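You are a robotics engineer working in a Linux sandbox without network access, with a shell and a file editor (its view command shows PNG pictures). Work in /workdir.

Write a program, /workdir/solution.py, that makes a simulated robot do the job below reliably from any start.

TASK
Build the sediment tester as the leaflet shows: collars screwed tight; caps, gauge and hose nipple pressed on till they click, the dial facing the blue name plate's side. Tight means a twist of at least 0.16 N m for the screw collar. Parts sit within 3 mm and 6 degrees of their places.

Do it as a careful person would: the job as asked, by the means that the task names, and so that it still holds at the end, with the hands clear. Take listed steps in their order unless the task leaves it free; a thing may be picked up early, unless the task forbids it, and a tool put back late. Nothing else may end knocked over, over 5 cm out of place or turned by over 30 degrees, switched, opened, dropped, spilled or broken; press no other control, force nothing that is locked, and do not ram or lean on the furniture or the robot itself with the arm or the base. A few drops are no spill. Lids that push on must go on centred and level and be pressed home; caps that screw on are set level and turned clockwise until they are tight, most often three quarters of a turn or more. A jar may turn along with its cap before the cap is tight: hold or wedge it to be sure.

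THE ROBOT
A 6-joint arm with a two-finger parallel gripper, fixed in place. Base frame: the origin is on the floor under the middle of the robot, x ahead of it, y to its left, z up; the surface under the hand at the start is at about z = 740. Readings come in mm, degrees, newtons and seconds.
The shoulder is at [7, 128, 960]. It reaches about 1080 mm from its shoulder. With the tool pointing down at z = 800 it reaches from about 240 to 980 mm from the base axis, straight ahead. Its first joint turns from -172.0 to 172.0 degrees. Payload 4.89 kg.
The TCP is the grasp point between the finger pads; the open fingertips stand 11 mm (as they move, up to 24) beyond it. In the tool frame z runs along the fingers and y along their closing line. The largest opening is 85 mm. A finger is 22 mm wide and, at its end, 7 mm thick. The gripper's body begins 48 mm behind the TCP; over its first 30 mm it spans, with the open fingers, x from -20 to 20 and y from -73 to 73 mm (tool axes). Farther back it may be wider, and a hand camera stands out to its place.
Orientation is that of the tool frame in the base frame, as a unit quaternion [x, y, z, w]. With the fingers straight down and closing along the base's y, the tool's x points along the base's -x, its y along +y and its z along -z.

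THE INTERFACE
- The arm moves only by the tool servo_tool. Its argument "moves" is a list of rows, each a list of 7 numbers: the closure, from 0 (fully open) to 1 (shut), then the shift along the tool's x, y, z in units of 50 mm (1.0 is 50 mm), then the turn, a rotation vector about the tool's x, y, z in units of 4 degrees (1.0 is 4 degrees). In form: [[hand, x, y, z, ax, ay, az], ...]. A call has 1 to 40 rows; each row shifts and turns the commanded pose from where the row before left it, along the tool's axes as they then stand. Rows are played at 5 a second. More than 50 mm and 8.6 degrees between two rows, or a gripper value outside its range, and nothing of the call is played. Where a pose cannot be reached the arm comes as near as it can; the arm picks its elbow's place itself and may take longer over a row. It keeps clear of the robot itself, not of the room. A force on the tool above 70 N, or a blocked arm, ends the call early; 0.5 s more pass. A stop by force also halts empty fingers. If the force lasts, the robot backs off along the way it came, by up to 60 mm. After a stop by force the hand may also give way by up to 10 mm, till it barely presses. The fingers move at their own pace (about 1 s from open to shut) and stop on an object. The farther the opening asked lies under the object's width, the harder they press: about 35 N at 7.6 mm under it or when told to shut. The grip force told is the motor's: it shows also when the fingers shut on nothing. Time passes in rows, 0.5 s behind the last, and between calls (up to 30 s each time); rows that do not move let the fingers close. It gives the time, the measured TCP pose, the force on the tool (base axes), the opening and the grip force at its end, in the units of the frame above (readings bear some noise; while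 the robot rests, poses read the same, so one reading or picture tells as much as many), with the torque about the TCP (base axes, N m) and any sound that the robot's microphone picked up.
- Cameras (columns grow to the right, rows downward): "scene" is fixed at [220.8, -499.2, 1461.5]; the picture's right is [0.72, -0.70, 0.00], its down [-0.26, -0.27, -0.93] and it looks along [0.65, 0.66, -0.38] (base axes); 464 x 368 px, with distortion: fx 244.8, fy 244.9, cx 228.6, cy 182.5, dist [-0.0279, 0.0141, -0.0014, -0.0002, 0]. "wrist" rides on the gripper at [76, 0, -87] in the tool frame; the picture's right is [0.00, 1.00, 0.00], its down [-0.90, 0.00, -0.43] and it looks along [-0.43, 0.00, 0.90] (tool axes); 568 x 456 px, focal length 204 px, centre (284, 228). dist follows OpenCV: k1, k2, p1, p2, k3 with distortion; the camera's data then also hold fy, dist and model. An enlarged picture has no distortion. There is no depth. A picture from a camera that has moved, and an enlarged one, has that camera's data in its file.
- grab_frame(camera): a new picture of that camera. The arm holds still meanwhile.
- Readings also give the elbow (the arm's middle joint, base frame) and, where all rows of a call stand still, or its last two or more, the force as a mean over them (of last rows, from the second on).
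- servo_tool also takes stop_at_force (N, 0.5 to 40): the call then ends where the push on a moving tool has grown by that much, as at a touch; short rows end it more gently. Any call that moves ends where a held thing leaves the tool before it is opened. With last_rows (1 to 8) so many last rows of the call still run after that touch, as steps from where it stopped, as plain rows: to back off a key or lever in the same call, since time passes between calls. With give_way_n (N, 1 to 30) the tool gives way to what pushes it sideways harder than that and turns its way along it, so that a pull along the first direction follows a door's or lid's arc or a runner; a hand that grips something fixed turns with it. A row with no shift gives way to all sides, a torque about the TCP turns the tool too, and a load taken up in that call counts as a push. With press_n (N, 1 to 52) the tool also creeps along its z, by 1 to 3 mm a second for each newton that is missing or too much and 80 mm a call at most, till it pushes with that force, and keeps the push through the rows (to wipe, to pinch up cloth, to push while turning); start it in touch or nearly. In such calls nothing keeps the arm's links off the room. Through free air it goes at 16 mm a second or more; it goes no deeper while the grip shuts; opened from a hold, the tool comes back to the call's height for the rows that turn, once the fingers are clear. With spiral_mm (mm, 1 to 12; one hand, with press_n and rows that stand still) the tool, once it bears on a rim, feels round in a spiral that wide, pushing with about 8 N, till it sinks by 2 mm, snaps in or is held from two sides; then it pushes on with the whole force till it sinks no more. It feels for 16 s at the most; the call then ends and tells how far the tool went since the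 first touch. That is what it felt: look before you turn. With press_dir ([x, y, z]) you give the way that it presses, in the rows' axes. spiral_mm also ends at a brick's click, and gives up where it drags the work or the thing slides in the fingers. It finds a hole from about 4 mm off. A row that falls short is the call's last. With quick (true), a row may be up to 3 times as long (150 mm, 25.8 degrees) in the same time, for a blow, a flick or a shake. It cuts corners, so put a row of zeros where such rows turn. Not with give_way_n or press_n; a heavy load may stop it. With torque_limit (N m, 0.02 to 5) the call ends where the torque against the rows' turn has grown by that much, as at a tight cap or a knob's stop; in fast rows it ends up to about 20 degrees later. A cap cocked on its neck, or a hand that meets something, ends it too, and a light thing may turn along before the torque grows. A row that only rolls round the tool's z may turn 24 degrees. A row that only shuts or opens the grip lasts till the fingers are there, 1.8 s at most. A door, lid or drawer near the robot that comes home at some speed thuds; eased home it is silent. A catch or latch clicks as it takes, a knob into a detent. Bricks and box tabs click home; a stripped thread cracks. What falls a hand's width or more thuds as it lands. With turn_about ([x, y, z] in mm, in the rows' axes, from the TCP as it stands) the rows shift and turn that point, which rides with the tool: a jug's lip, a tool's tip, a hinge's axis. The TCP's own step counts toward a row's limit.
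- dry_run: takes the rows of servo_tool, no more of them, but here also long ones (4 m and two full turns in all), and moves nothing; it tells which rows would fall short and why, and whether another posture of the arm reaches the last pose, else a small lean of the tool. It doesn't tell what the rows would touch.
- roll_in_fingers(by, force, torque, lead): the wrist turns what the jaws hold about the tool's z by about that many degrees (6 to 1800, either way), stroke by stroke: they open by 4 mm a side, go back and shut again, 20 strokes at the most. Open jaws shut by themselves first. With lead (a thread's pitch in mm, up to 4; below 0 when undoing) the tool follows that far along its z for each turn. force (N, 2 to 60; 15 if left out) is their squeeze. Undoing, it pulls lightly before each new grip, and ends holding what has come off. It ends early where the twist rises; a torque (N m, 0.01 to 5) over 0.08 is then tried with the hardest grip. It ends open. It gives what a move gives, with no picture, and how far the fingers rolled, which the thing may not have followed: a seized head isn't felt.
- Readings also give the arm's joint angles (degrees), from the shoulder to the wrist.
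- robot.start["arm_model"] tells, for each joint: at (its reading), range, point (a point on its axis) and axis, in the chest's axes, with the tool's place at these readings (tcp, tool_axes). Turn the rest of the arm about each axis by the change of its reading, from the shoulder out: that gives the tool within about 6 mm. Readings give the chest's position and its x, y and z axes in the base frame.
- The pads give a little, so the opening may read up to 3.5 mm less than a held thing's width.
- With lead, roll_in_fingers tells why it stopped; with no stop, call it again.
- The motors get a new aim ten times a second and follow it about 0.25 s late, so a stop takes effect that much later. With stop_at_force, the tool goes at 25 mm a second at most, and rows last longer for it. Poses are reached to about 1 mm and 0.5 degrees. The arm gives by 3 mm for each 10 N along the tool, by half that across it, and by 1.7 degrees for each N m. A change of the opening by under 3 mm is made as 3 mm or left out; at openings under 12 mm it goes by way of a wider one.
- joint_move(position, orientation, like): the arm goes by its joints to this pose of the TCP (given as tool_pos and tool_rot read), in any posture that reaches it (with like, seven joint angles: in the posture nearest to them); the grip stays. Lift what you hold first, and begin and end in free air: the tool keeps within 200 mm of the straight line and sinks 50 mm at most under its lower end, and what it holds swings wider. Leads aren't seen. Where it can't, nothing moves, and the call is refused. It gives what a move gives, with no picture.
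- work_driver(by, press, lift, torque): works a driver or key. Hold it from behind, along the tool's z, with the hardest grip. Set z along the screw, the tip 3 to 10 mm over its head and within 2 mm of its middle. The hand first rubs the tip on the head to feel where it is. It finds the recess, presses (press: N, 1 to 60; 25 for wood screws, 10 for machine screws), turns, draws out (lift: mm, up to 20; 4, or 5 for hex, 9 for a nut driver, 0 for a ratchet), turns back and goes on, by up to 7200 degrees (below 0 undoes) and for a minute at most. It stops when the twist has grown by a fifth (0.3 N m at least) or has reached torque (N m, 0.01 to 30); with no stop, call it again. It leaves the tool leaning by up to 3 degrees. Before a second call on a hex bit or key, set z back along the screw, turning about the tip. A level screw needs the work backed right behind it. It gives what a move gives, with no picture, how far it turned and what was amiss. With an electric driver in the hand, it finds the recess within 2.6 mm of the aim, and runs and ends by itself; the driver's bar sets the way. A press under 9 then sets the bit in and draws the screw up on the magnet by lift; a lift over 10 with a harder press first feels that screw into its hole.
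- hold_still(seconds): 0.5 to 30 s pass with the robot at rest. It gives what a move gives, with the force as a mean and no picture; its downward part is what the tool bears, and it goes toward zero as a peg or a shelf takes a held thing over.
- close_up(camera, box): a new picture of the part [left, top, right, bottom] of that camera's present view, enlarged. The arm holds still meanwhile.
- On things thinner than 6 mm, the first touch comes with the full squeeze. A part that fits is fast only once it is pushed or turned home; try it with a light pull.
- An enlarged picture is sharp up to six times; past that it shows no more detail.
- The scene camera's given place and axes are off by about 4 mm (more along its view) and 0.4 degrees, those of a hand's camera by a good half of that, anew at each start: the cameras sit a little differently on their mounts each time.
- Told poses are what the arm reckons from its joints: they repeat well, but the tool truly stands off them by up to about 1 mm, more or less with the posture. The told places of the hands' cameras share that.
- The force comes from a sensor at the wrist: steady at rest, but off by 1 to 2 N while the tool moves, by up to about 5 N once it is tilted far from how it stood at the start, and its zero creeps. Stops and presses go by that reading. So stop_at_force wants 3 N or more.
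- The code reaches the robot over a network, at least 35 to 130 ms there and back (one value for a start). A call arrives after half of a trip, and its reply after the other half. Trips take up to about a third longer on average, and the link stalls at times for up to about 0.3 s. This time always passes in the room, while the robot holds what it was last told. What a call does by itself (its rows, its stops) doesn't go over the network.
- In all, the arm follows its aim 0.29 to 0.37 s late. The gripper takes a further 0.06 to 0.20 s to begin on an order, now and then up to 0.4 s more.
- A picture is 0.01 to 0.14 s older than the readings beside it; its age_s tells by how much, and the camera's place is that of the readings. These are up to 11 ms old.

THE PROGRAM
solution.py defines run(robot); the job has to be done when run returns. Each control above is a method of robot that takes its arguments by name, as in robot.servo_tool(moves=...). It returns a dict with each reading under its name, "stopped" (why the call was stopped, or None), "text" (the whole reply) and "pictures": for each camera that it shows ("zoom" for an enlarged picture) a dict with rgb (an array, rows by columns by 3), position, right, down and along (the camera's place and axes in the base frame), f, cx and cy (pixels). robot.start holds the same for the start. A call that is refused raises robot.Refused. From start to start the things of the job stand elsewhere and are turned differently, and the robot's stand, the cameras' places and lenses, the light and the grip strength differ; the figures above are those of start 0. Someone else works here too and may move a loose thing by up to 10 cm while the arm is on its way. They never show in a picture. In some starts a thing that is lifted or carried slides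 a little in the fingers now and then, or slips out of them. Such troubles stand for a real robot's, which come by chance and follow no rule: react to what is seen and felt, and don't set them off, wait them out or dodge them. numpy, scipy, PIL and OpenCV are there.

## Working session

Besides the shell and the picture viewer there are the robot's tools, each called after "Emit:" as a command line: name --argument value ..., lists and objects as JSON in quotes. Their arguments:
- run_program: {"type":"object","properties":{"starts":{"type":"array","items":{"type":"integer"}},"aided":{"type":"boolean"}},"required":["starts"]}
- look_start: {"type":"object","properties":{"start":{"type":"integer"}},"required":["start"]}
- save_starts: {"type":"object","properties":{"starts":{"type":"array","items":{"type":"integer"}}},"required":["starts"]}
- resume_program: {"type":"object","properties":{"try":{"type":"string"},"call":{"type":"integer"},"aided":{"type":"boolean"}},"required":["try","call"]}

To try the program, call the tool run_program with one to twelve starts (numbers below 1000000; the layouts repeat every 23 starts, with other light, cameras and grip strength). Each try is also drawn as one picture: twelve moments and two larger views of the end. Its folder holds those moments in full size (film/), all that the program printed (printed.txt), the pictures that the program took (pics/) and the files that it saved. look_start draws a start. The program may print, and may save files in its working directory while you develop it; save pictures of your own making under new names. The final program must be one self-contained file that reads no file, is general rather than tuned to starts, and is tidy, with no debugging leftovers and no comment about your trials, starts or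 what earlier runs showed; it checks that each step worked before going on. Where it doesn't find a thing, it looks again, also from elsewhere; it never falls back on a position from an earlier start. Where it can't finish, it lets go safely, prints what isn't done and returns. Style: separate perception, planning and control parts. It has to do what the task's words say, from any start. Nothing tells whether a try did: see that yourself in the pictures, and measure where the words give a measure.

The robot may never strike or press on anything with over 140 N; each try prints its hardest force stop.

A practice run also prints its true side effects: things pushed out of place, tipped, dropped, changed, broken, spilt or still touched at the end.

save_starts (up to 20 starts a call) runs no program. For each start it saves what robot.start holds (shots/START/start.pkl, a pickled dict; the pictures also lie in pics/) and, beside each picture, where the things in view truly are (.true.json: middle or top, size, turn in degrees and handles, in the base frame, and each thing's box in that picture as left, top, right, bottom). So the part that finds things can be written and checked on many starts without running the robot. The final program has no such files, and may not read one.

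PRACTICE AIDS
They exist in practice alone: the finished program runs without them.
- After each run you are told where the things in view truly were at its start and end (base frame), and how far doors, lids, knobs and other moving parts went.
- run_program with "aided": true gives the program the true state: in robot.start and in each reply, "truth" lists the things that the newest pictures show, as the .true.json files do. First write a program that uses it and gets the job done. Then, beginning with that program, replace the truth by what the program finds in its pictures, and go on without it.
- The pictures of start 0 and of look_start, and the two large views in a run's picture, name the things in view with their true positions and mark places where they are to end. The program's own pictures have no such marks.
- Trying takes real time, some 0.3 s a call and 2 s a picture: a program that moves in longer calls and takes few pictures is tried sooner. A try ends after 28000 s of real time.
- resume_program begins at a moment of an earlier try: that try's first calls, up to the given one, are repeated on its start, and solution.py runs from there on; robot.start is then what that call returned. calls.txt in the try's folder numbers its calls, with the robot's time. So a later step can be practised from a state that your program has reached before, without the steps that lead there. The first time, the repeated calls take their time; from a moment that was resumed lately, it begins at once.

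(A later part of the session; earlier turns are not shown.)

```bash
cd /workdir; cat src/30_search.py; cat dev/debug.py dev/mk.py dev/lg.sh dev/plan.py; cat /tmp/e.py
```

```text
def camera_error(views, model, pose):
    """The error of the camera's told pose, from views of one upright thing; with the thing's place and the misfit."""
    sights = []
    for view in views:
        fit = fit_model([view], model, slide_to_edges(view, model, pose, 9)[0], np.array([9, 9, 9, 0.01, 0.01, 0.01]))
        if fit.support > 0.6:
            sights.append((view.pose, carry(inverse(view.pose), fit.pose[:3, 3])))

    def error_of(x):
        return frame(x[:3], Rotation.from_rotvec(x[3:6], degrees=True).as_matrix())

    def misfits(x):
        gaps = [x[:3] / 3, x[3:6] / 0.3, x[9:] / 0.003]
        for camera, seen in sights:
            gap = carry(inverse(camera @ error_of(x)), pose[:3, 3] + x[6:9]) - seen * (1 + x[9])
            gaps.append(gap @ with_axis((0, 0, 0), seen)[:3, :3] / (0.12, 0.12, 0.45))
        return np.concatenate(gaps)

    if len(sights) < max(6, len(views) - 1):
        return np.eye(4), pose, np.inf
    found = least_squares(misfits, np.zeros(10), x_scale="jac")
    return error_of(found.x), shifted(pose, found.x[6:9]), float(np.sqrt(np.mean(found.fun ** 2)))


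def edge_merit(view, model, pose, blockers=()):
    """How clearly the picture shows the model's edges, from 0 to 1."""
    points, normals = visible_edges(view, model, pose, blockers)
    if len(points) < 5:
        return 0.0
    gap, strength = match_edges(view, view.project(carry(pose, points)), normals, 2.0)
    return float(np.sum(strength / (strength + 2) * np.exp(-(gap / 1.5) ** 2))) / max(len(gap), 15)


def outline(view, points, margin=0.0):
    """The mask of the picture's part that a convex thing covers, with a margin in mm."""
    mask = np.zeros(view.rgb.shape[:2], np.uint8)
    if (carry(inverse(view.pose), points)[:, 2] > 20).all():
        hull = cv2.convexHull(np.round(view.project(points)).astype(np.int32))
        cv2.fillConvexPoly(mask, hull, 1)
        cv2.polylines(mask, [hull], True, 1, max(1, int(2 * margin * view.scale(points.mean(0)))))
    return mask > 0


def find_rectangles(view, length, width, z, count=3):
    """The likeliest poses of a rectangle that lies level at a height."""
    cell, side = 2.5, 480
    tone = cv2.GaussianBlur(np.sqrt(view.rgb.astype(np.float32).mean(2) + 10) * 22, (0, 0), 0.8)
    tone[view.covered] = np.nan
    centre = view.at_height(view.size / 2, z)
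    lens = np.array([[view.f, 0, view.centre[0]], [0, view.f, view.centre[1]], [0, 0, 1]]) @ inverse(view.pose)[:3]
    halves = [int(round(size / cell / 2)) for size in (length, width)]
    found = []
    for yaw in range(0, 180, 2):
        plane = frame(centre) @ turn(Z, yaw) @ frame((-cell * side / 2, -cell * side / 2, 0))
        to_picture = lens @ plane[:, [0, 1, 3]] * [cell, cell, 1]
        level = cv2.warpPerspective(tone, to_picture, (side, side), flags=cv2.INTER_LINEAR | cv2.WARP_INVERSE_MAP,
                                    borderValue=np.nan)
        slopes = [np.nan_to_num(np.abs(cv2.Sobel(level, cv2.CV_32F, dx, 1 - dx, scale=1 / 8))) for dx in (1, 0)]
        merit = 1.0
        for axis in (0, 1):
            edge = np.maximum(slopes[axis] - 2 * slopes[1 - axis], 0)
            run = 2 * halves[1 - axis]
            edge = cv2.blur(edge / (edge + 2), (run, 1) if axis else (1, run)) + 0.02
            merit = merit * np.roll(edge, halves[axis], 1 - axis) * np.roll(edge, -halves[axis], 1 - axis)
        row, col = np.unravel_index(merit.argmax(), merit.shape)
        found.append((merit[row, col], plane @ frame((cell * col, cell * row, 0))))
    poses = []
    for _, pose in sorted(found, key=lambda f: -f[0]):
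        if len(poses) < count and all(norm(pose[:3, 3] - other[:3, 3]) > 15 for other in poses):
            poses.append(pose)
    return poses


def silhouette(view, things, margin=0.0):
    """The mask of the picture's part that things cover, with a margin in mm."""
    mask = np.zeros(view.rgb.shape[:2], bool)
    for thing in things:
        for block in thing.blocks:
            mask |= outline(view, block.corners(), margin)
    return mask


def board_top(view, board):
    """The mask of a board's top, less its rim."""
    top = board.blocks[0].corners()[1::2]
    return outline(view, top.mean(0) + 0.965 * (top - top.mean(0)))


HUES = ("green", "blue", "amber")


def colour_masks(rgb, grey):
    """Which of the colours are of each named sort, given the bench's grey."""
    r, g, b = np.moveaxis((rgb + 6) / (grey + 6), -1, 0)
    masks = {"green": (g > 1.35 * r) & (g > 1.25 * b), "blue": (b > 1.55 * r) & (b > 1.15 * g),
             "amber": (r > 1.35 * b) & (g > 1.2 * b)}
    neutral = ~(masks["green"] | masks["blue"] | masks["amber"])
    return {**masks, "steel": neutral, "white": neutral & (g > 1.0), "black and white": neutral & ((g < 0.65) | (g > 1.0))}


def bench_grey(view):
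    return np.median(view.smooth[~view.covered][::7], 0)


LEVEL_FIT, ROUGH_FIT = np.array([8, 8, 0.5, 0.05, 0.05, 3]), np.array([8, 8, 4, 0.4, 0.4, 3])


def find_fixture(view, kind, scene):
    """A board or the manifold where the view shows it best, with the merit of the match."""
    plate = kind.blocks[0]
    top = 2 * plate.half[2]
    best, best_merit = None, 0.0
    for pose in find_rectangles(view, *(2 * plate.half[:2]), scene.bench + top):
        if any(norm(pose[:2, 3] - other.pose[:2, 3]) < 120 for other in scene.of(*FIXTURES) if other.kind is not kind):
            continue
        pose = fit_model([view], kind.model, shifted(pose, -top * Z), ROUGH_FIT, reach=6).pose
        if kind is MANIFOLD:
            ways = [pose, pose @ turn(Z, 180)]
            colours = [view.sample(view.project(carry(way, NAME_PLATE))) + 6 for way in ways]
            blue = [np.percentile(c[:, 2] / c[:, 0], 70) for c in colours]
            pose, plausible = ways[int(np.argmax(blue))], max(blue) > 1.12 * min(blue)
        else:
            rim = np.array([a + share * (b - a) for a, b in kind.model.lines[:4] for share in np.linspace(0.1, 0.9, 9)])
            inner, outer = (view.sample(view.project(carry(pose, rim * [k, k, 1]))).mean(1) for k in (0.95, 1.35))
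            plausible = np.median(inner / outer) < 0.92
        sides = [edge_merit(view, Model([], [line]), pose) for line in kind.model.lines[:4]]
        merit = np.prod(sides) ** 0.25
        if plausible and merit > best_merit:
            best, best_merit = Thing(kind, with_axis((*pose[:2, 3], scene.bench), Z, pose[:3, 0])), merit
    return best, best_merit


def find_fixtures(view, scene, least):
    """The missing fixtures that the view shows with at least this merit."""
    found = []
    for thing, merit in sorted((find_fixture(view, kind, scene) for kind in scene.missing(FIXTURES)), key=lambda f: -f[1]):
        if merit > least and all(norm(thing.pose[:2, 3] - other.pose[:2, 3]) > 120 for other in found):
            found.append(thing)
    return found


def oddness(view, things):
    """How much each pixel stands out from the bench or board around it, and which pixels known things explain."""
    boards = [thing for thing in things if thing.kind in BOARDS]
    grounds = [board_top(view, board) for board in boards]
    bare = ~silhouette(view, boards, 2)
    known = view.covered | silhouette(view, [thing for thing in things if thing not in boards], 8)
    known |= ~np.any([bare] + grounds, 0)
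    tone = np.clip(np.sqrt(view.smooth + 10) * 15, 0, 255).astype(np.uint8)
    scale = view.scale(view.at_height(view.size / 2, things[0].pose[2, 3]))
    contrast = np.zeros(tone.shape[:2], np.float32)
    for ground in [bare] + grounds:
        shown = ground & ~known
        if shown.any():
            filled = np.where(shown[..., None], tone, np.median(tone[shown], 0).astype(np.uint8))
            around = cv2.medianBlur(filled, 2 * int(min(50 * scale, 100)) + 1)
            contrast[shown] = cv2.absdiff(tone, around).max(2)[shown]
    slope = np.sqrt(sum(g ** 2 for g in view.slopes(1.0)).mean(2))
    odd = np.clip((contrast - 4) / 16, 0, 0.6) + np.clip((slope - 1.2) / 4, 0, 0.6)
    return odd * ~known, known


def peaks_of(image, scale, least):
    """Pixels where an image, blurred to the size of a part, has its tops; with the heights of these."""
    heap = cv2.GaussianBlur(image.astype(np.float32), (0, 0), 13 * scale)
    tops = np.argwhere((heap == cv2.dilate(heap, np.ones((int(30 * scale),) * 2, np.uint8))) & (heap > least))
    return [(top[::-1].astype(float), float(heap[tuple(top)])) for top in tops]


def find_spots(view, things, bench):
    """Pixels of an overview where an unknown part may lie, each with its colour; the likeliest come first."""
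    odd, known = oddness(view, things)
    scale = view.scale(view.at_height(view.size / 2, bench))
    spots = []
    masks = colour_masks(view.smooth, bench_grey(view))
    for colour in HUES:
        mask = cv2.morphologyEx((masks[colour] & ~known).astype(np.uint8), cv2.MORPH_CLOSE, np.ones((int(8 * scale),) * 2, np.uint8))
        _, labels, stats, _ = cv2.connectedComponentsWithStats(mask)
        small = (labels > 0) & (stats[labels, cv2.CC_STAT_AREA] < 7000 * scale ** 2)
        solid = cv2.morphologyEx(small.astype(np.uint8), cv2.MORPH_CLOSE, np.ones((int(20 * scale),) * 2, np.uint8))
        spots += [(2 + height, pixel, colour) for pixel, height in peaks_of(solid, scale, 0.3)]
    ring = np.array([r * heading(a) for r in (40, 48) for a in range(0, 360, 10)])
    for pixel, height in peaks_of(odd, scale, 0.08):
        around = view.sample(view.project(view.at_height(pixel, bench + 12) + ring), odd.astype(np.float32))
        spots.append((height - around.mean(), pixel, None))
    return [(pixel, colour) for merit, pixel, colour in sorted(spots, key=lambda s: -s[0]) if merit > 0.08]


def find_bare_bench(view, things, bench):
    """Points of the bench that have nothing around them."""
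    odd, known = oddness(view, things)
    scale = view.scale(view.at_height(view.size / 2, bench))
    plain = (odd < 0.15) & ~known & (np.abs(view.smooth / bench_grey(view) - 1).max(2) < 0.22)
    room = cv2.distanceTransform(np.pad(plain, 1).astype(np.uint8), cv2.DIST_L2, 3)[1:-1, 1:-1]
    stride = int(25 * scale)
    return view.at_height(np.argwhere(room[::stride, ::stride] > 55 * scale)[:, ::-1] * stride, bench)


def resting_poses(kind, ground, on_board):
    """For each way in which a part may lie on a top of that height, its poses over the origin."""
    rests = kind.rests + ([frame(kind.perch * Z)] if on_board and kind.perch is not None else [])
    return [[frame(ground * Z) @ turn(Z, yaw) @ rest
             for yaw in range(0, 360, 360 if kind.is_round and abs(rest[2, 2]) > 0.999 else 20)] for rest in rests]


def resting_spread(kind, pose):
    """How far a fit may move a part that rests in this pose."""
    tilt = 0.3 if abs(pose[2, 2]) > 0.999 else 2.0
    return np.array([8, 8, 0.5, tilt, tilt, 0.01 if kind.is_round and tilt < 1 else 15])


def blockers_of(things):
    return [(thing.kind.model, thing.pose) for thing in things]


def fit_part(views, kind, pose, spread, blockers=(), axes=None, swing=24):
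    """A part's pose from a good guess. A gauge's round body leaves open where its stem points, so that is tried out."""
    pose = fit_model(views, kind.model, pose, spread, axes, blockers, reach=3, pivot=kind.model.middle).pose
    if kind is GAUGE:
        swung = [pose @ DIAL @ turn(Z, angle) @ inverse(DIAL) for angle in range(-swing, swing + 1, 2)]
        pose = max(swung, key=lambda guess: edge_merit(views[0], STEM, guess))
        pose = fit_model(views, kind.model, pose, spread, axes, blockers, pivot=kind.model.middle).pose
    return pose


def refit(views, kind, pose, neighbours, reach, swing=24):
    """The pose of a resting part that has been found to within reach."""
    blockers = blockers_of(neighbours)
    pose = slide_to_edges(views[0], kind.model, pose, reach, blockers, Z, steps=9)[0]
    return fit_part(views, kind, pose, resting_spread(kind, pose), blockers, swing=swing)


def find_standing(views, thing, blockers, reach, sway=0.5, company=()):
    """The pose of a thing that stands in the tester, and how well the first view bears it out.

    company are the things that it stands on or that lie on it; they help to find it.
    """
    model, to_thing = thing.kind.model, inverse(thing.pose)
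    whole = model if not company else Model(
        model.solids + [solid.moved(to_thing @ other.pose) for other in company for solid in other.kind.model.solids],
        dots=model.dots)
    spread, pivot = np.array([3, 3, max(0.5, sway / 3), sway, sway, 0.01 if thing.kind.is_round else 10]), thing.kind.top * Z
    fits = [fit_model(views, whole, pose, spread, blockers=blockers, reach=1.5, pivot=pivot)
            for pose in (thing.pose, slide_to_edges(views[0], whole, thing.pose, reach, blockers, Z)[0])]
    merits = [edge_merit(views[0], whole, fit.pose, blockers) + 0.005 * fit.dots / len(views) for fit in fits]
    pose = fits[int(merits[1] > merits[0] + 0.02)].pose
    if company:
        blockers = list(blockers) + blockers_of(company)
        pose = fit_model(views, model, pose, spread * (0.1, 0.1, 1, 1, 1, 1), blockers=blockers, reach=0.5, pivot=pivot).pose
    return pose, max(merits)


# A pad's faint edges say little about how far off it is.
HELD_FIT, FAINT_FIT = np.array([1.5, 1, 0.8, 1, 3, 1.5]), np.array([1.5, 1, 0.08, 1, 3, 1.5])
SLID_FIT = np.array([3, 1, 3, 1.5, 6, 2])


def find_in_hand(view, kind, held):
    """A held part's pose in the tool frame, about where it was or slid and swung between the pads; with its merit."""
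    tool, model = view.tool, kind.model
    best = fit_part([view], kind, tool @ held, FAINT_FIT if kind is PAD else HELD_FIT, axes=tool)
    best_merit = edge_merit(view, model, best) + 0.04
    pads = frame(15 * Z)
    swung = [tool @ pads @ turn(Y, pitch) @ inverse(pads) @ held for pitch in range(-24, 25, 8)]
    guesses = [slide_to_edges(view, model, pose, 10, normal=tool[:3, 1]) for pose in swung]
    for pose, _ in sorted(guesses, key=lambda guess: -guess[1])[:3]:
        pose = fit_part([view], kind, pose, SLID_FIT, axes=tool)
        merit = edge_merit(view, model, pose)
        if merit > best_merit:
            best, best_merit = pose, merit
    return inverse(tool) @ best, best_merit


def faces_away(view, pose):
    """Whether a picture shows that the gauge faces the other way: its dial has dark marks, its back is plain."""
    front, scale = carry(inverse(pose), view.eye)[1] < 0, view.scale(pose[:3, 3])
    face = outline(view, carry(pose, GAUGE_FACE * (1, 1 if front else -1, 1))) & ~view.covered
    return face.sum() > 150 * scale ** 2 and front != ((dark_marks(view, scale, 100)[face] > 0.06).mean() > 0.02)


def has_room(thing, neighbours):
    """Whether a part can lie there beside its neighbours; an upright one may have its stem in a hole."""
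    core = 0.3 * thing.kind.model.middle + 0.7 * thing.kind.model.skin[::3]
    core = carry(thing.pose, core[core[:, 2] > 1] if thing.tilt < 8 else core)
    return all(block.distance(core).min() > -1 for other in neighbours for block in other.blocks)
< truncated lines 288-325 >
...ide_to_edges(view, kind.model, pose, 14 if kind.colour in HUES else 27, normal=Z))
            for pose, _ in sorted(guesses, key=lambda guess: -guess[1])[:1 if kind is GAUGE else 3]:
                thing = Thing(kind, refit([view], kind, pose, neighbours, 3.5, swing=180))
                merit = likeness(view, thing, neighbours, grey)
                if merit > best_merit:
                    best, best_merit = thing, merit
    return best, best_merit


class Scene:
    """What is known of the bench: its height and colour, points where it is bare, the things on it and the seats."""

    def __init__(self):
        self.bench, self.grey, self.bare = BENCH_HEIGHT, None, np.zeros((0, 3))
        self.things, self.seats = [], []

    def move_fixture(self, fixture, pose):
        """Notes that a board or the manifold has been moved, with all that is on it."""
        pose = pose if pose[:3, 0] @ fixture.pose[:3, 0] > 0 else pose @ turn(Z, 180)
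        change, plate = pose @ inverse(fixture.pose), fixture.blocks[0]
        riders = {thing for thing in self.things + [seat.site for seat in self.seats]
                  if plate.distance(np.array([*thing.middle[:2], plate.pose[2, 3]])) < 0}
        for thing in riders:
            thing.pose = change @ thing.pose

    def of(self, *kinds):
        return [thing for thing in self.things if thing.kind in kinds]

    def missing(self, kinds=PARTS):
        return [kind for kind in kinds if len(self.of(kind)) < kind.count]

    def near(self, point, without=()):
        """The things that may hide, or show beside, something at a point."""
        return [thing for thing in self.things
                if thing not in without and min(block.distance(point) for block in thing.blocks) < 70]

    def grounds(self, eye, way):
        """The tops that a part on a ray may lie on, as (height, whether it is a board's)."""
        tops, open_bench = [], True
        for fixture in self.of(*FIXTURES):
            plate = fixture.blocks[0]
            height = plate.pose[2, 3] + plate.half[2]
            over, under = (np.max(np.abs(carry(plate.to_local, eye + way * (z - eye[2]) / way[2])[:2]) - plate.half[:2])
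                           for z in (height + 10, self.bench + 10))
            tops += [(height, fixture.kind is not MANIFOLD)] * bool(over < 12)
            open_bench &= under > -15
        return tops + [(self.bench, False)] * bool(open_bench or not tops)


# ---- development hooks ----
import pickle, os, builtins, time, base64, traceback
_log = open('log.txt', 'a')
np.set_printoptions(precision=2, suppress=True, linewidth=170)
def log(*a):
    builtins.print(*a, file=_log); _log.flush()
def print(*a):
    builtins.print('#%d' % _calls[0], *a); log('PRINT', *a)
_KEYS = ('t','tool_pos','tool_rot','wrist_force','wrist_torque','grip_width','finger_force','joint angles','elbow',"joints allow a turn about the tool's z of",'chest position','chest axes','mean force')
_calls = [0]; _views = [0]; _cur = {}
_note = Arm.note
def _n(self, r):
    _note(self, r)
    extra = [l.replace('; the commanded pose is now the measured one', '')[:110] for l in r['text'].split('\n') if l.split(':')[0] not in _KEYS]
    log('   #%d t%.0f' % (_calls[0], r['t']), self.position, 'F', np.round(self.force, 1), 'Tw %.2f' % self.twist, 'w', r['grip_width'], r['finger_force'], *extra)
    return r
Arm.note = _n
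_view = Camera.view
def _v(self, *a, **k):
    v = _view(self, *a, **k); _views[0] += 1; v.id = _views[0]
    os.makedirs('v', exist_ok=True)
    pickle.dump(dict(png=cv2.imencode('.png', v.rgb)[1], pose=v.pose, f=v.f, c=v.centre + .5, tool=v.tool, w=v.opening, error=self.error, call=_calls[0]), open('v/%03d.pkl' % v.id, 'wb'))
    log('   view', v.id)
    return v
Camera.view = _v
class Spy:
    def __init__(s, r): s._r = r; s.start = r.start
    def __getattr__(s, n):
        f = getattr(s._r, n)
        if n in ('Refused',): return f
        def g(**k):
            _calls[0] += 1
            if _calls[0] - _cur.get('call', 0) > BUDGET: raise KeyError('too many calls, stop for development')
            return f(**k)
        return g
def brief(t):
    if t is None: return None
    return '%s %s tilt %.0f dir %.0f' % (t.kind.name, np.round(t.middle, 1), t.tilt, bearing(t.pose[:3, 2] if t.tilt > 5 else t.pose[:3, 0]))
def _rec(view, **k):
    with open('v/%03d.rec' % view.id, 'ab') as f: pickle.dump(k, f)
def _bl(blockers):
    names = {id(k.model): k.name for k in PARTS + FIXTURES + (BOSS, PORT)}
    return [(names[id(m)], p) for m, p in blockers]
_identify = identify
def identify(view, ray, kinds, grounds, neighbours, grey):
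    t0 = time.process_time(); t, m = _identify(view, ray, kinds, grounds, neighbours, grey)
    log('IDENT v%d' % view.id, brief(t), 'merit %.2f' % m, '%.1fs' % (time.process_time() - t0))
    _rec(view, f='identify', ray=ray, kinds=[k.name for k in kinds], grounds=grounds, merit=m, kind=t and t.kind.name, pose=t and t.pose, near=_bl(blockers_of(neighbours)), grey=grey)
    return t, m
_ff = find_fixture
def find_fixture(view, kind, bench):
    t, m = _ff(view, kind, bench); log('FIX v%d' % view.id, kind.name, brief(t), '%.2f' % m); return t, m
_ce = camera_error
def camera_error(views, model, pose):
    e, p, m = _ce(views, model, pose); log('CAL', len(views), e[:3, 3], rotation_between(np.eye(4), e), p[:3, 3], m); return e, p, m
_fs = find_standing
def find_standing(views, thing, blockers, reach, **k):
    p, m = _fs(views, thing, blockers, reach, **k)
    log('STAND v%d' % views[-1].id, thing.kind.name, p[:3, 3], 'd', p[:3, 3] - thing.pose[:3, 3], 'axis', np.degrees(p[:2, 2]).round(1), 'yaw %.1f m %.2f' % (bearing(p[:3, 0]), m))
    for v in views: _rec(v, f='stand', kind=thing.kind.name, guess=thing.pose, pose=p, merit=m, near=_bl(blockers), reach=reach, company=_bl(blockers_of(k.get('company', ()))), views=[w.id for w in views])
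    return p, m
_fh = find_in_hand
def find_in_hand(view, kind, held):
    h, m = _fh(view, kind, held)
    log('HAND v%d' % view.id, kind.name, h[:3, 3], 'd', h[:3, 3] - held[:3, 3], 'rot', (held[:3, :3] @ rotation_between(held, h)).round(1), 'm %.2f' % m)
    _rec(view, f='hand', kind=kind.name, held=held, pose=view.tool @ h, merit=m)
    return h, m
_sight = Surveyor.sight
def _s(self, thing):
    old = thing.pose; _lk.clear()
    try: _sight(self, thing)
    finally:
        log('SIGHT v%d' % _views[0], brief(thing), 'd', thing.pose[:3, 3] - old[:3, 3], 'rot %.1f' % norm(rotation_between(old, thing.pose)), 'm %.2f' % (_lk[0][0] if _lk else -1))
        if _lk: _rec(_lk[0][1], f='sight', kind=thing.kind.name, guess=old, pose=_lk[0][2], merit=_lk[0][0], near=_bl(blockers_of(self.scene.near(thing.middle, [thing]))), grey=self.scene.grey)
Surveyor.sight = _s
_likeness = likeness; _lk = []
def likeness(view, thing, *a):
    m = _likeness(view, thing, *a)
    if not _lk: _lk.append((m, view, thing.pose))
    return m
_nt = Planner.next_transfer
def _t(self, seat):
    t0 = time.process_time(); p = _nt(self, seat)
    d = lambda st: 'lean %.0f roll %.0f open %.0f c %.1f' % (angle_between(st.tool[:3, 2], -Z), self.linkage.roll(st.tool), st.opening, st.cost)
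    log('PLAN %.1fs' % (time.process_time() - t0), *([brief(p.thing), 'seat' if p.places.final else 'port' if p.places.seat else 'park', p.held[:3, 3].round(), p.held[:3, 2].round(1), '|', d(p.take), '|', d(p.leave)] if p else ['NONE']))
    return p
Planner.next_transfer = _t
_lower = Handler.lower
def _l(self, goal, *a):
    ok = _lower(self, goal, *a); log('LOWER', ok, carry(self.arm.pose, self.pilot.held[:3, 3]) - goal[:3, 3], 'F', self.arm.force); return ok
Handler.lower = _l
KINDS = {k.name: k for k in PARTS + FIXTURES + (BOSS, PORT)}
def dump(a, name):
    sc = a.scene; idx = lambda s: a.scene.seats.index(s) if s else None
    pickle.dump(dict(bench=sc.bench, grey=sc.grey, bare=sc.bare.astype(np.float32), things=[(t.kind.name, t.pose, idx(t.seat)) for t in sc.things],
                     sites=[next(iter(s.stack.values())).pose for s in a.scene.seats], error=a.camera.error, mount=a.camera.mount, sightings=a.camera.sightings,
                     aim=a.arm.aim, closure=a.arm.closure, calls=_calls[0], views=_views[0], link=a.pilot.linkage.__dict__, cam=(a.camera.f, a.camera.centre, a.camera.size)), open(name + '.pkl', 'wb'))
_fin = Assembler.finish
def _fi(self):
    if self.scene.seats: dump(self, 'end')
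    _fin(self)
Assembler.finish = _fi
_fill = Assembler.fill
def _f(self, seat):
    i = self.scene.seats.index(seat)
    if seat.tries == 1: dump(self, 's%02d' % i)
    _cur['call'] = _calls[0]
    log('SEAT', i, seat.kind.name, 'try', seat.tries, 'call', _calls[0], time.strftime('%H:%M:%S'), 'cpu %.0f' % time.process_time())
    if i >= LAST or seat.tries > TRIES: raise KeyError('stop for development')
    _fill(self, seat)
Assembler.fill = _f
FIRST, LAST, TRIES, STATE, BUDGET = 0, 99, 99, None, 300
_run = run
def run(robot):
    t0 = time.time(); spy = Spy(robot)
    if STATE:
        d = pickle.loads(base64.b64decode(STATE)); _calls[0], _views[0] = d['calls'], d['views']; _cur['call'] = _calls[0]
        Linkage.__init__ = lambda s, start: s.__dict__.update(d['link'])
        def cam(s, robot, arm):
            s.robot, s.arm, s.error, s.mount, s.sightings = robot, arm, d['error'], d['mount'], d['sightings']; s.f, s.centre, s.size = d['cam']
        Camera.__init__ = cam
        if 'tool_pos' not in spy.start: spy.start = spy.hold_still(seconds=.5)
        def prepare(a):
            sc = a.scene; sc.bench, sc.grey, sc.bare = d['bench'], d['grey'], d['bare'].astype(float)
            sc.things = [Thing(KINDS[n], p) for n, p, _ in d['things']]
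            a.scene.seats = seats_on(sc.of(MANIFOLD)[0]); a.arm.aim, a.arm.closure = d['aim'], d['closure']
            for s, p in zip(a.scene.seats, d['sites']): next(iter(s.stack.values())).pose = p
            for t, (_, _, i) in zip(sc.things, d['things']):
                if i is not None: t.seat = a.scene.seats[i]; t.seat.stack[t.kind] = t; t.seat.done = True
        Assembler.prepare = prepare
    try: _run(spy)
    except Exception as e: print(e if 'for development' in str(e) else traceback.format_exc()[-900:])
    print('views', _views[0], 'real %.0f cpu %.0f' % (time.time() - t0, time.process_time()))
"""mk.py [RUN FIRST] [last=N]: builds a dev solution.py, resuming from a saved seat"""
import sys,glob,base64,pickle,subprocess
a=[x for x in sys.argv[1:] if '=' not in x]; o=dict(x.split('=') for x in sys.argv[1:] if '=' in x)
t='LAST=%s\nTRIES=%s\n'%(o.get('last',99),o.get('tries',99))
if a:
    d=glob.glob('/workdir/runs/%s*'%a[0])[0]; raw=open(d+'/s%02d.pkl'%int(a[1]),'rb').read()
    t+='FIRST=%d\nSTATE=%r\n'%(int(a[1]),base64.b64encode(raw)); print('resume',d,'call',pickle.loads(raw)['calls'])
open('/tmp/r.py','w').write(t+(open(o['extra']).read() if 'extra' in o else ''))
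subprocess.run(['/workdir/build.sh','dev/debug.py','/tmp/r.py'])
#!/bin/bash
# lg.sh RUN [from call] [to call] [all]: the log, without routine moves unless "all"
f=$(ls -d /workdir/runs/$1* | head -1)/log.txt
awk -v a=${2:-0} -v b=${3:-99999} -v all=$4 '/^   #/{n=substr($1,2)+0} n>=a&&n<=b{ if (all!="" || $0 !~ /^   / || $0 ~ /stopped|heard|reach/) print }' $f | grep -v '^   view' | sed 's/the force on the tool changed by as much as was asked.*/FORCE/; s/  */ /g; s/\[ /[/g; s/ \]/]/g' | cut -c1-${W:-150}
import sys,time; sys.path.insert(0,'/workdir/dev')
from off import *
K={k.name:k for k in PARTS+FIXTURES+(BOSS,PORT)}
def load(run,name='scene'):
    d=pickle.load(open(glob.glob('/workdir/runs/%s*'%run)[0]+'/%s.pkl'%name,'rb'))
    s=Scene(); s.bench=d['bench']; s.grey=d['grey']; s.bare=d['bare']
    for n,p,seat in d['things']:
        t=Thing(K[n],p); t.seat=seat; s.things.append(t)
    return s,d
def link(n): return Linkage(pickle.load(open('/workdir/shots/%d/start.pkl'%(n%23),'rb')))
def desc(L,st):
    t=st.tool
    return 'lean %2.0f roll %4.0f open %.0f c %.1f'%(angle_between(t[:3,2],-Z),L.roll(t),st.opening,st.cost)
def simulate(s,L,only=None,show=print):
    P=Planner(s,L); ok=True
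    for seat in seats_on(s.of(MANIFOLD)[0]):
        if only and seat.kind not in only:
            t=[t for t in s.of(seat.kind) if not t.seat][0]; t.pose=seat.pose; t.seat=seat; seat.stack[t.kind]=t; continue
        for n in range(5):
            t0=time.time(); p=P.next_transfer(seat)
            if not p: show(seat.kind.name,'NO PLAN'); ok=False; break
            t=p.thing
            show('%-13s %s tilt %3.0f %.1fs %s H %s %s | %s | %s'%(t.kind.name,np.round(t.middle),t.tilt,time.time()-t0,'seat' if p.places.final else 'port' if p.places.seat else 'park',np.round(p.held[:3,3]),np.round(p.held[:3,2],1),desc(L,p.take),desc(L,p.leave)))
            t.pose=p.leave.tool@p.held
            if p.places.final:
                t.seat=seat; seat.stack[t.kind]=t; t.pose=shifted(seat.pose,-5.9*Z*(t.kind is COLLAR)); break
        else: ok=False
    return ok
if __name__=='__main__':
    s,d=load(sys.argv[1]); simulate(s,link(int(sys.argv[2])))
def _x(self, seat):
    pilot, arm, H, sc = self.pilot, self.arm, self.handler, self.scene
    pad = sc.of(PAD)[0]
    tr = plan_transfer(self.planner.room(pad), pad, self.planner.seat_places(Seat(SUPPORT, {BOSS: Thing(BOSS, frame((660, 145, 800)))})))
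    H.take(tr); pilot.go(tool_down((660, 145, 790), 190)); arm.touch(-35 * Z); pad.pose = arm.pose @ pilot.held; H.withdraw(46)
    pad.pose = frame((*pad.pose[:2, 3], sc.bench))
    for yaw, lean, tilt, pre, ask in VARS:
        _cur['call'] = _calls[0]
        aim = lambda up: tool_down(pad.pose[:3, 3], yaw, lean) @ turn(X, tilt) @ frame((11 * np.sign(lean), 0, -fingertip(32)))
        pilot.go(shifted(aim(0), 40 * Z), 42); self.surveyor.sight(pad)
        tool = shifted(aim(0), 3 * Z)
        arm.follow([tool], step=13); arm.grip(35.5); arm.settle(tool, np.zeros(3))
        arm.touch(-8 * Z, 3, step=0.5)
        if pre: arm.follow([shifted(arm.aim, -.3 * pre * Z)], step=2)
        z0, f0, wo = arm.position[2], arm.force[2], arm.opening
        rot = rotation_between(tool_down((0, 0, 0), yaw, lean), arm.pose)
        arm.grip(ask); r = (arm.position[2] - z0, arm.force[2], arm.opening, arm.squeeze)
        v = self.camera.view(carry(arm.pose, 23 * Z), 45)
        arm.follow([shifted(arm.aim, 20 * Z)], step=5)
        log('P', v.id, yaw, lean, tilt, pre, ask, rot[:2].round(1), 'z0 %.1f f %.1f |' % (z0, f0), 'z %.1f f %.1f w %.1f s %.1f' % r, '| up w %.1f s %.1f' % (arm.opening, arm.squeeze))
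        arm.follow([shifted(arm.aim, (-18.5 + .3 * pre) * Z)], step=5); arm.grip(42)
    raise KeyError('for development')
VARS = [(190, 0, 0, 3, 31), (190, 0, 0, 8, 31), (135, 0, 0, 3, 31), (135, 0, 0, 8, 31), (190, 0, .6, 3, 31), (190, 0, -.6, 3, 31), (190, 10, 0, 3, 31), (190, -10, 0, 3, 31),
        (190, 30, 0, 3, 31), (190, -30, 0, 3, 31), (190, 45, 0, 3, 31), (190, 0, 0, 3, 30), (190, 0, 0, 14, 31), (190, 0, 0, 14, 30.5)]
Assembler.fill = _x
```

```bash
cd /workdir; ls runs | tail -30; grep -h '^P ' runs/036*/log.txt; echo; grep -h '^P ' runs/035*/log.txt; echo; grep -hv '^   ' runs/028*/log.txt | tail -30 | cut -c1-220
```

```text
021_start12
021_start3
021_start6
022_start0
022_start1
022_start10
022_start11
022_start13
022_start2
022_start4
022_start5
022_start6
022_start7
022_start8
022_start9
023_start1
024_start1
025_start1
026_start1
027_start1
028_start1
029_start0
030_start0
031_start0
032_start0
033_start0
034_start1
034_start6
035_start0
036_start0
P 47 190 0 0 3 31 [ 0.  -0.2] z0 763.4 f 2.8 | z 0.8 f 4.7 w 30.9 s 3.7 | up w 29.7 s 0.0
P 49 190 0 0 8 31 [-0.1  0.1] z0 763.3 f 5.0 | z 0.4 f 6.2 w 31.5 s 1.9 | up w 30.9 s 0.1
P 51 135 0 0 3 31 [ 0.1 -0. ] z0 763.4 f 2.8 | z 0.5 f 4.2 w 31.5 s 3.9 | up w 29.7 s 0.0
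P 53 135 0 0 8 31 [ 0.1 -0. ] z0 763.1 f 5.3 | z 0.5 f 6.2 w 31.5 s 4.5 | up w 29.7 s 0.0
P 55 190 0 0.6 3 31 [0.6 0.2] z0 763.6 f 3.3 | z 0.3 f 3.5 w 31.5 s 1.5 | up w 31.2 s 0.1
P 57 190 0 -0.6 3 31 [-0.8  0. ] z0 763.5 f 2.8 | z 0.2 f 3.4 w 31.5 s 1.1 | up w 31.2 s 0.0
P 59 190 10 0 3 31 [ 0.2 -0. ] z0 764.8 f 2.6 | z 0.4 f 3.2 w 31.5 s 0.5 | up w 31.2 s 0.0
P 61 190 -10 0 3 31 [ 0.1 -0.2] z0 764.6 f 2.2 | z 0.5 f 3.1 w 30.9 s 1.0 | up w 30.3 s 0.0
P 63 190 30 0 3 31 [0.1 0.4] z0 765.6 f 2.5 | z 0.4 f 3.4 w 31.2 s 1.2 | up w 30.9 s 0.0
P 65 190 -30 0 3 31 [0.3 2. ] z0 765.1 f 8.2 | z 0.9 f 8.8 w 30.9 s 1.2 | up w 30.9 s 0.1
P 67 190 45 0 3 31 [-0.1 -2.1] z0 763.6 f 3.3 | z 0.6 f 3.7 w 30.0 s 0.6 | up w 29.7 s 0.0
P 69 190 0 0 3 30 [-0.   0.1] z0 763.1 f 3.0 | z 1.8 f 5.3 w 30.0 s 2.8 | up w 28.8 s 0.1
P 71 190 0 0 14 31 [ 0.  -0.1] z0 763.3 f 10.0 | z 0.5 f 10.7 w 31.2 s 3.3 | up w 30.0 s 0.1
P 73 190 0 0 14 30.5 [0.1 0.2] z0 763.2 f 10.0 | z 0.5 f 11.3 w 31.2 s 5.0 | up w 29.1 s 0.0

P w0 35.7 dz None ask 31.0 | z0 763.3 f 0.7 | k0 z -0.4 f 0.7 | z -0.0 f 1.3 w 31.5 s 0.3 | up w 31.5 s 0.0
P w0 35.7 dz 0.3 ask 31.0 | z0 763.2 f 0.0 | k1 z 0.3 f 0.5 | z 0.3 f 0.8 w 31.5 s 0.1 | up w 31.5 s 0.0
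P w0 35.7 dz 0.3 ask 30.0 | z0 763.1 f 1.2 | k7 z 0.6 f 0.9 | z 0.9 f 1.4 w 30.9 s 1.0 | up w 30.3 s 0.1
P w0 35.7 dz 0.3 ask 29.0 | z0 763.4 f 0.5 | k7 z 0.8 f 0.5 | z 2.0 f 3.4 w 25.5 s 0.1 | up w 29.7 s 0.0
P w0 35.7 dz 0.0 ask 30.0 | z0 763.3 f 0.6 | k7 z 0.3 f -0.1 | z 1.0 f 1.1 w 30.9 s 0.6 | up w 30.3 s 0.1
P w0 35.7 dz 0.6 ask 30.5 | z0 763.4 f 1.0 | k3 z 0.7 f -0.1 | z 1.0 f 0.8 w 30.3 s 0.0 | up w 30.3 s 0.0
P w0 35.7 dz -1.5 ask 30.0 | z0 763.3 f 0.7 | k7 z -0.6 f 19.5 | z 1.9 f 20.9 w 21.3 s 1.8 | up w 30.0 s 0.1
P w0 36.0 dz -4 ask 30.0 | z0 763.5 f 1.8 | k7 z -8.9 f 43.7 | z -11.2 f 40.9 w 64.8 s 22.4 | up w 27.3 s 2.8
P w0 35.1 dz 0.2 ask 26.0 | z0 763.4 f 0.9 | k7 z 0.3 f 0.3 | z 2.2 f 3.7 w 26.1 s 0.0 | up w 26.4 s 0.0
P w0 35.1 dz None ask 31.0 | z0 763.4 f 0.9 | k0 z -0.4 f 0.9 | z 0.0 f 1.5 w 31.5 s 1.4 | up w 31.2 s 0.1
P w0 35.1 dz 0.3 ask 31.0 | z0 763.2 f 0.6 | k1 z 0.3 f -0.5 | z 0.4 f -0.4 w 31.2 s 0.5 | up w 31.2 s 0.0
P w0 35.1 dz 0.3 ask 30.0 | z0 763.4 f 0.2 | k4 z 0.3 f 0.3 | z 0.5 f 0.9 w 30.9 s 0.7 | up w 30.3 s 0.0
P w0 35.1 dz 0.3 ask 29.0 | z0 763.4 f 0.5 | k3 z 0.3 f 0.3 | z 1.2 f 2.0 w 29.7 s 0.9 | up w 29.1 s 0.1
P w0 35.1 dz 0.0 ask 30.0 | z0 763.5 f 1.2 | k6 z 0.0 f 0.6 | z 0.5 f 1.8 w 30.9 s 1.0 | up w 30.3 s 0.1
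P w0 35.1 dz 0.6 ask 30.5 | z0 763.3 f 1.1 | k3 z 0.6 f 0.8 | z 1.1 f 1.6 w 30.3 s 1.0 | up w 30.3 s 0.0
P w0 35.1 dz -1.5 ask 30.0 | z0 763.4 f 1.2 | k7 z -0.6 f 20.0 | z 0.7 f 21.6 w 29.7 s 3.7 | up w 30.9 s 0.2
P w0 36.0 dz -4 ask 30.0 | z0 763.2 f 1.7 | k7 z -0.4 f 63.7 | z -0.2 f 65.8 w 33.9 s 20.4 | up w 28.5 s 0.1
P w0 36.0 dz 0.2 ask 26.0 | z0 763.4 f 1.7 | k4 z 0.2 f -0.1 | z 2.0 f 3.4 w 24.3 s 0.1 | up w 24.3 s 0.0

GRIP 2 31.8 dz 0.5 w 31.6 1.6 F 3.1 | z 0.5 w 31.6 1.7 F 2.9 | z 0.5 w 31.6 2.0 F 0.2 | z 1.7 w 31.6 2.0 F 0.0 | z 7.9 w 31.6 1.2 F -0.8 |
HAND v104 cotton pad [-0.27  0.23 23.77] d [0.2  0.11 0.3 ] rot [ 0.1 -0.4  0. ] m 0.76
SIGHT v105 cotton pad [751.6 170.1 740.7] tilt 0 dir 0 d [-0.06 -0.16  0.03] rot 0.0 m 0.72
GRIP 2 31.4 dz 0.5 w 31.6 3.6 F 3.5 | z 0.5 w 31.6 3.3 F 3.2 | z 0.5 w 31.6 2.6 F 0.5 | z 1.9 w 31.6 2.4 F 0.1 | z 7.7 w 31.6 2.9 F -0.5 |
HAND v106 cotton pad [ 0.66  0.14 23.56] d [-0.01  0.09  0.22] rot [-0.7 -0.2 -0. ] m 0.75
SIGHT v107 cotton pad [751.6 170.2 740.7] tilt 0 dir 0 d [-0.02  0.05  0.02] rot 0.0 m 0.72
GRIP 2 31 dz 0.5 w 31.6 1.9 F 3.3 | z 0.5 w 31.6 1.8 F 2.6 | z 0.5 w 31.6 1.9 F 0.2 | z 1.4 w 31.6 1.8 F -0.5 | z 7.8 w 31.6 2.4 F -0.7 |
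HAND v108 cotton pad [ 0.25  0.21 23.95] d [0.07 0.02 0.42] rot [ 0.1 -0.4  0. ] m 0.74
SIGHT v109 cotton pad [751.2 169.7 740.7] tilt 0 dir 0 d [-0.38 -0.41 -0.  ] rot 0.0 m 0.72
GRIP 2 30.5 dz 0.5 w 31.6 5.2 F 3.1 | z 0.5 w 31.6 5.1 F 2.8 | z 0.2 w 31.6 5.3 F 0.3 | z 1.7 w 31.6 5.4 F -0.2 | z 7.6 w 31.6 5.6 F -0.3 |
HAND v110 cotton pad [ 0.07  0.25 23.87] d [0.05 0.39 0.33] rot [-0.2 -0.9 -0. ] m 0.74
SIGHT v111 cotton pad [750.9 169.6 740.7] tilt 0 dir 0 d [-0.3  -0.19  0.  ] rot 0.0 m 0.71
GRIP 10 31.8 dz 0.6 w 31.6 8.0 F 6.8 | z 3.6 w 31.6 6.6 F -0.5 | z 4.5 w 31.6 7.1 F -0.3 | z 5.5 w 31.6 6.9 F -0.3 | z 11.6 w 31.6 7.1 F 0.0 |
HAND v112 cotton pad [-0.27  0.16 23.83] d [ 0.35 -0.23  0.3 ] rot [-0.2 -0.4 -0. ] m 0.68
SIGHT v113 cotton pad [750.8 169.4 740.7] tilt 0 dir 0 d [-0.07 -0.17 -0.01] rot 0.0 m 0.72
GRIP 10 31.4 dz 0.5 w 31.6 2.8 F 7.8 | z 0.5 w 31.6 2.8 F 3.0 | z 0.6 w 31.6 2.3 F 0.5 | z 1.6 w 31.6 2.0 F 0.1 | z 8.3 w 31.6 2.0 F -0.2 |
HAND v114 cotton pad [ 0.17  0.24 23.74] d [ 0.22 -0.24  0.29] rot [ 0.  -0.3  0. ] m 0.75
SIGHT v115 cotton pad [751.3 169.4 740.6] tilt 0 dir 0 d [ 0.44  0.02 -0.03] rot 0.0 m 0.72
GRIP 10 31 dz 0.5 w 31.6 0.1 F 7.9 | z 3.1 w 31.6 0.1 F 0.3 | z 4.3 w 31.6 0.0 F 0.0 | z 5.2 w 31.6 0.1 F -0.4 | z 10.8 w 31.6 0.1 F -0.3 |
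HAND v116 cotton pad [ 0.08  0.15 34.11] d [ 0.49  0.44 10.63] rot [-0.1 -0.3 -0. ] m 0.72
SIGHT v117 cotton pad [750.9 169.  740.6] tilt 0 dir 0 d [-0.41 -0.36 -0.04] rot 0.0 m 0.73
GRIP 10 30.5 dz 0.5 w 31.6 4.7 F 8.0 | z 0.5 w 31.6 4.5 F 3.2 | z 0.6 w 31.6 3.9 F 0.7 | z 1.6 w 31.6 3.6 F 0.4 | z 7.7 w 31.6 4.3 F -0.6 |
HAND v118 cotton pad [-0.07  0.14 23.8 ] d [0.34 0.21 0.29] rot [-0.3 -0.6 -0. ] m 0.76
SIGHT v119 cotton pad [751.1 168.7 740.6] tilt 0 dir 0 d [ 0.21 -0.39  0.03] rot 0.0 m 0.73
GRIP 25 31.4 dz 0.6 w 31.6 1.9 F 16.1 | z 0.7 w 31.6 1.5 F 2.2 | z 0.7 w 31.6 1.2 F -0.1 | z 1.7 w 31.6 1.3 F 0.0 | z 7.5 w 31.6 1.6 F -0.4 |
HAND v120 cotton pad [-0.2   0.19 23.83] d [-0.02  0.17  0.34] rot [ 0.1 -0.5  0. ] m 0.76
SIGHT v121 cotton pad [750.4 168.4 740.6] tilt 0 dir 0 d [-0.73 -0.23 -0.01] rot 0.0 m 0.72
GRIP 25 30.5 dz 0.7 w 31.6 14.0 F 15.9 | z 0.7 w 31.6 3.0 F 0.9 | z 1.6 w 31.6 2.3 F -0.3 | z 2.9 w 31.6 2.3 F -0.3 | z 8.8 w 31.6 1.9 F -0.3 |
HAND v122 cotton pad [ 0.21  0.13 23.76] d [ 0.24 -0.63  0.16] rot [-0.4 -0.4 -0. ] m 0.74
PRINT views 122 real 229 cpu 4
```

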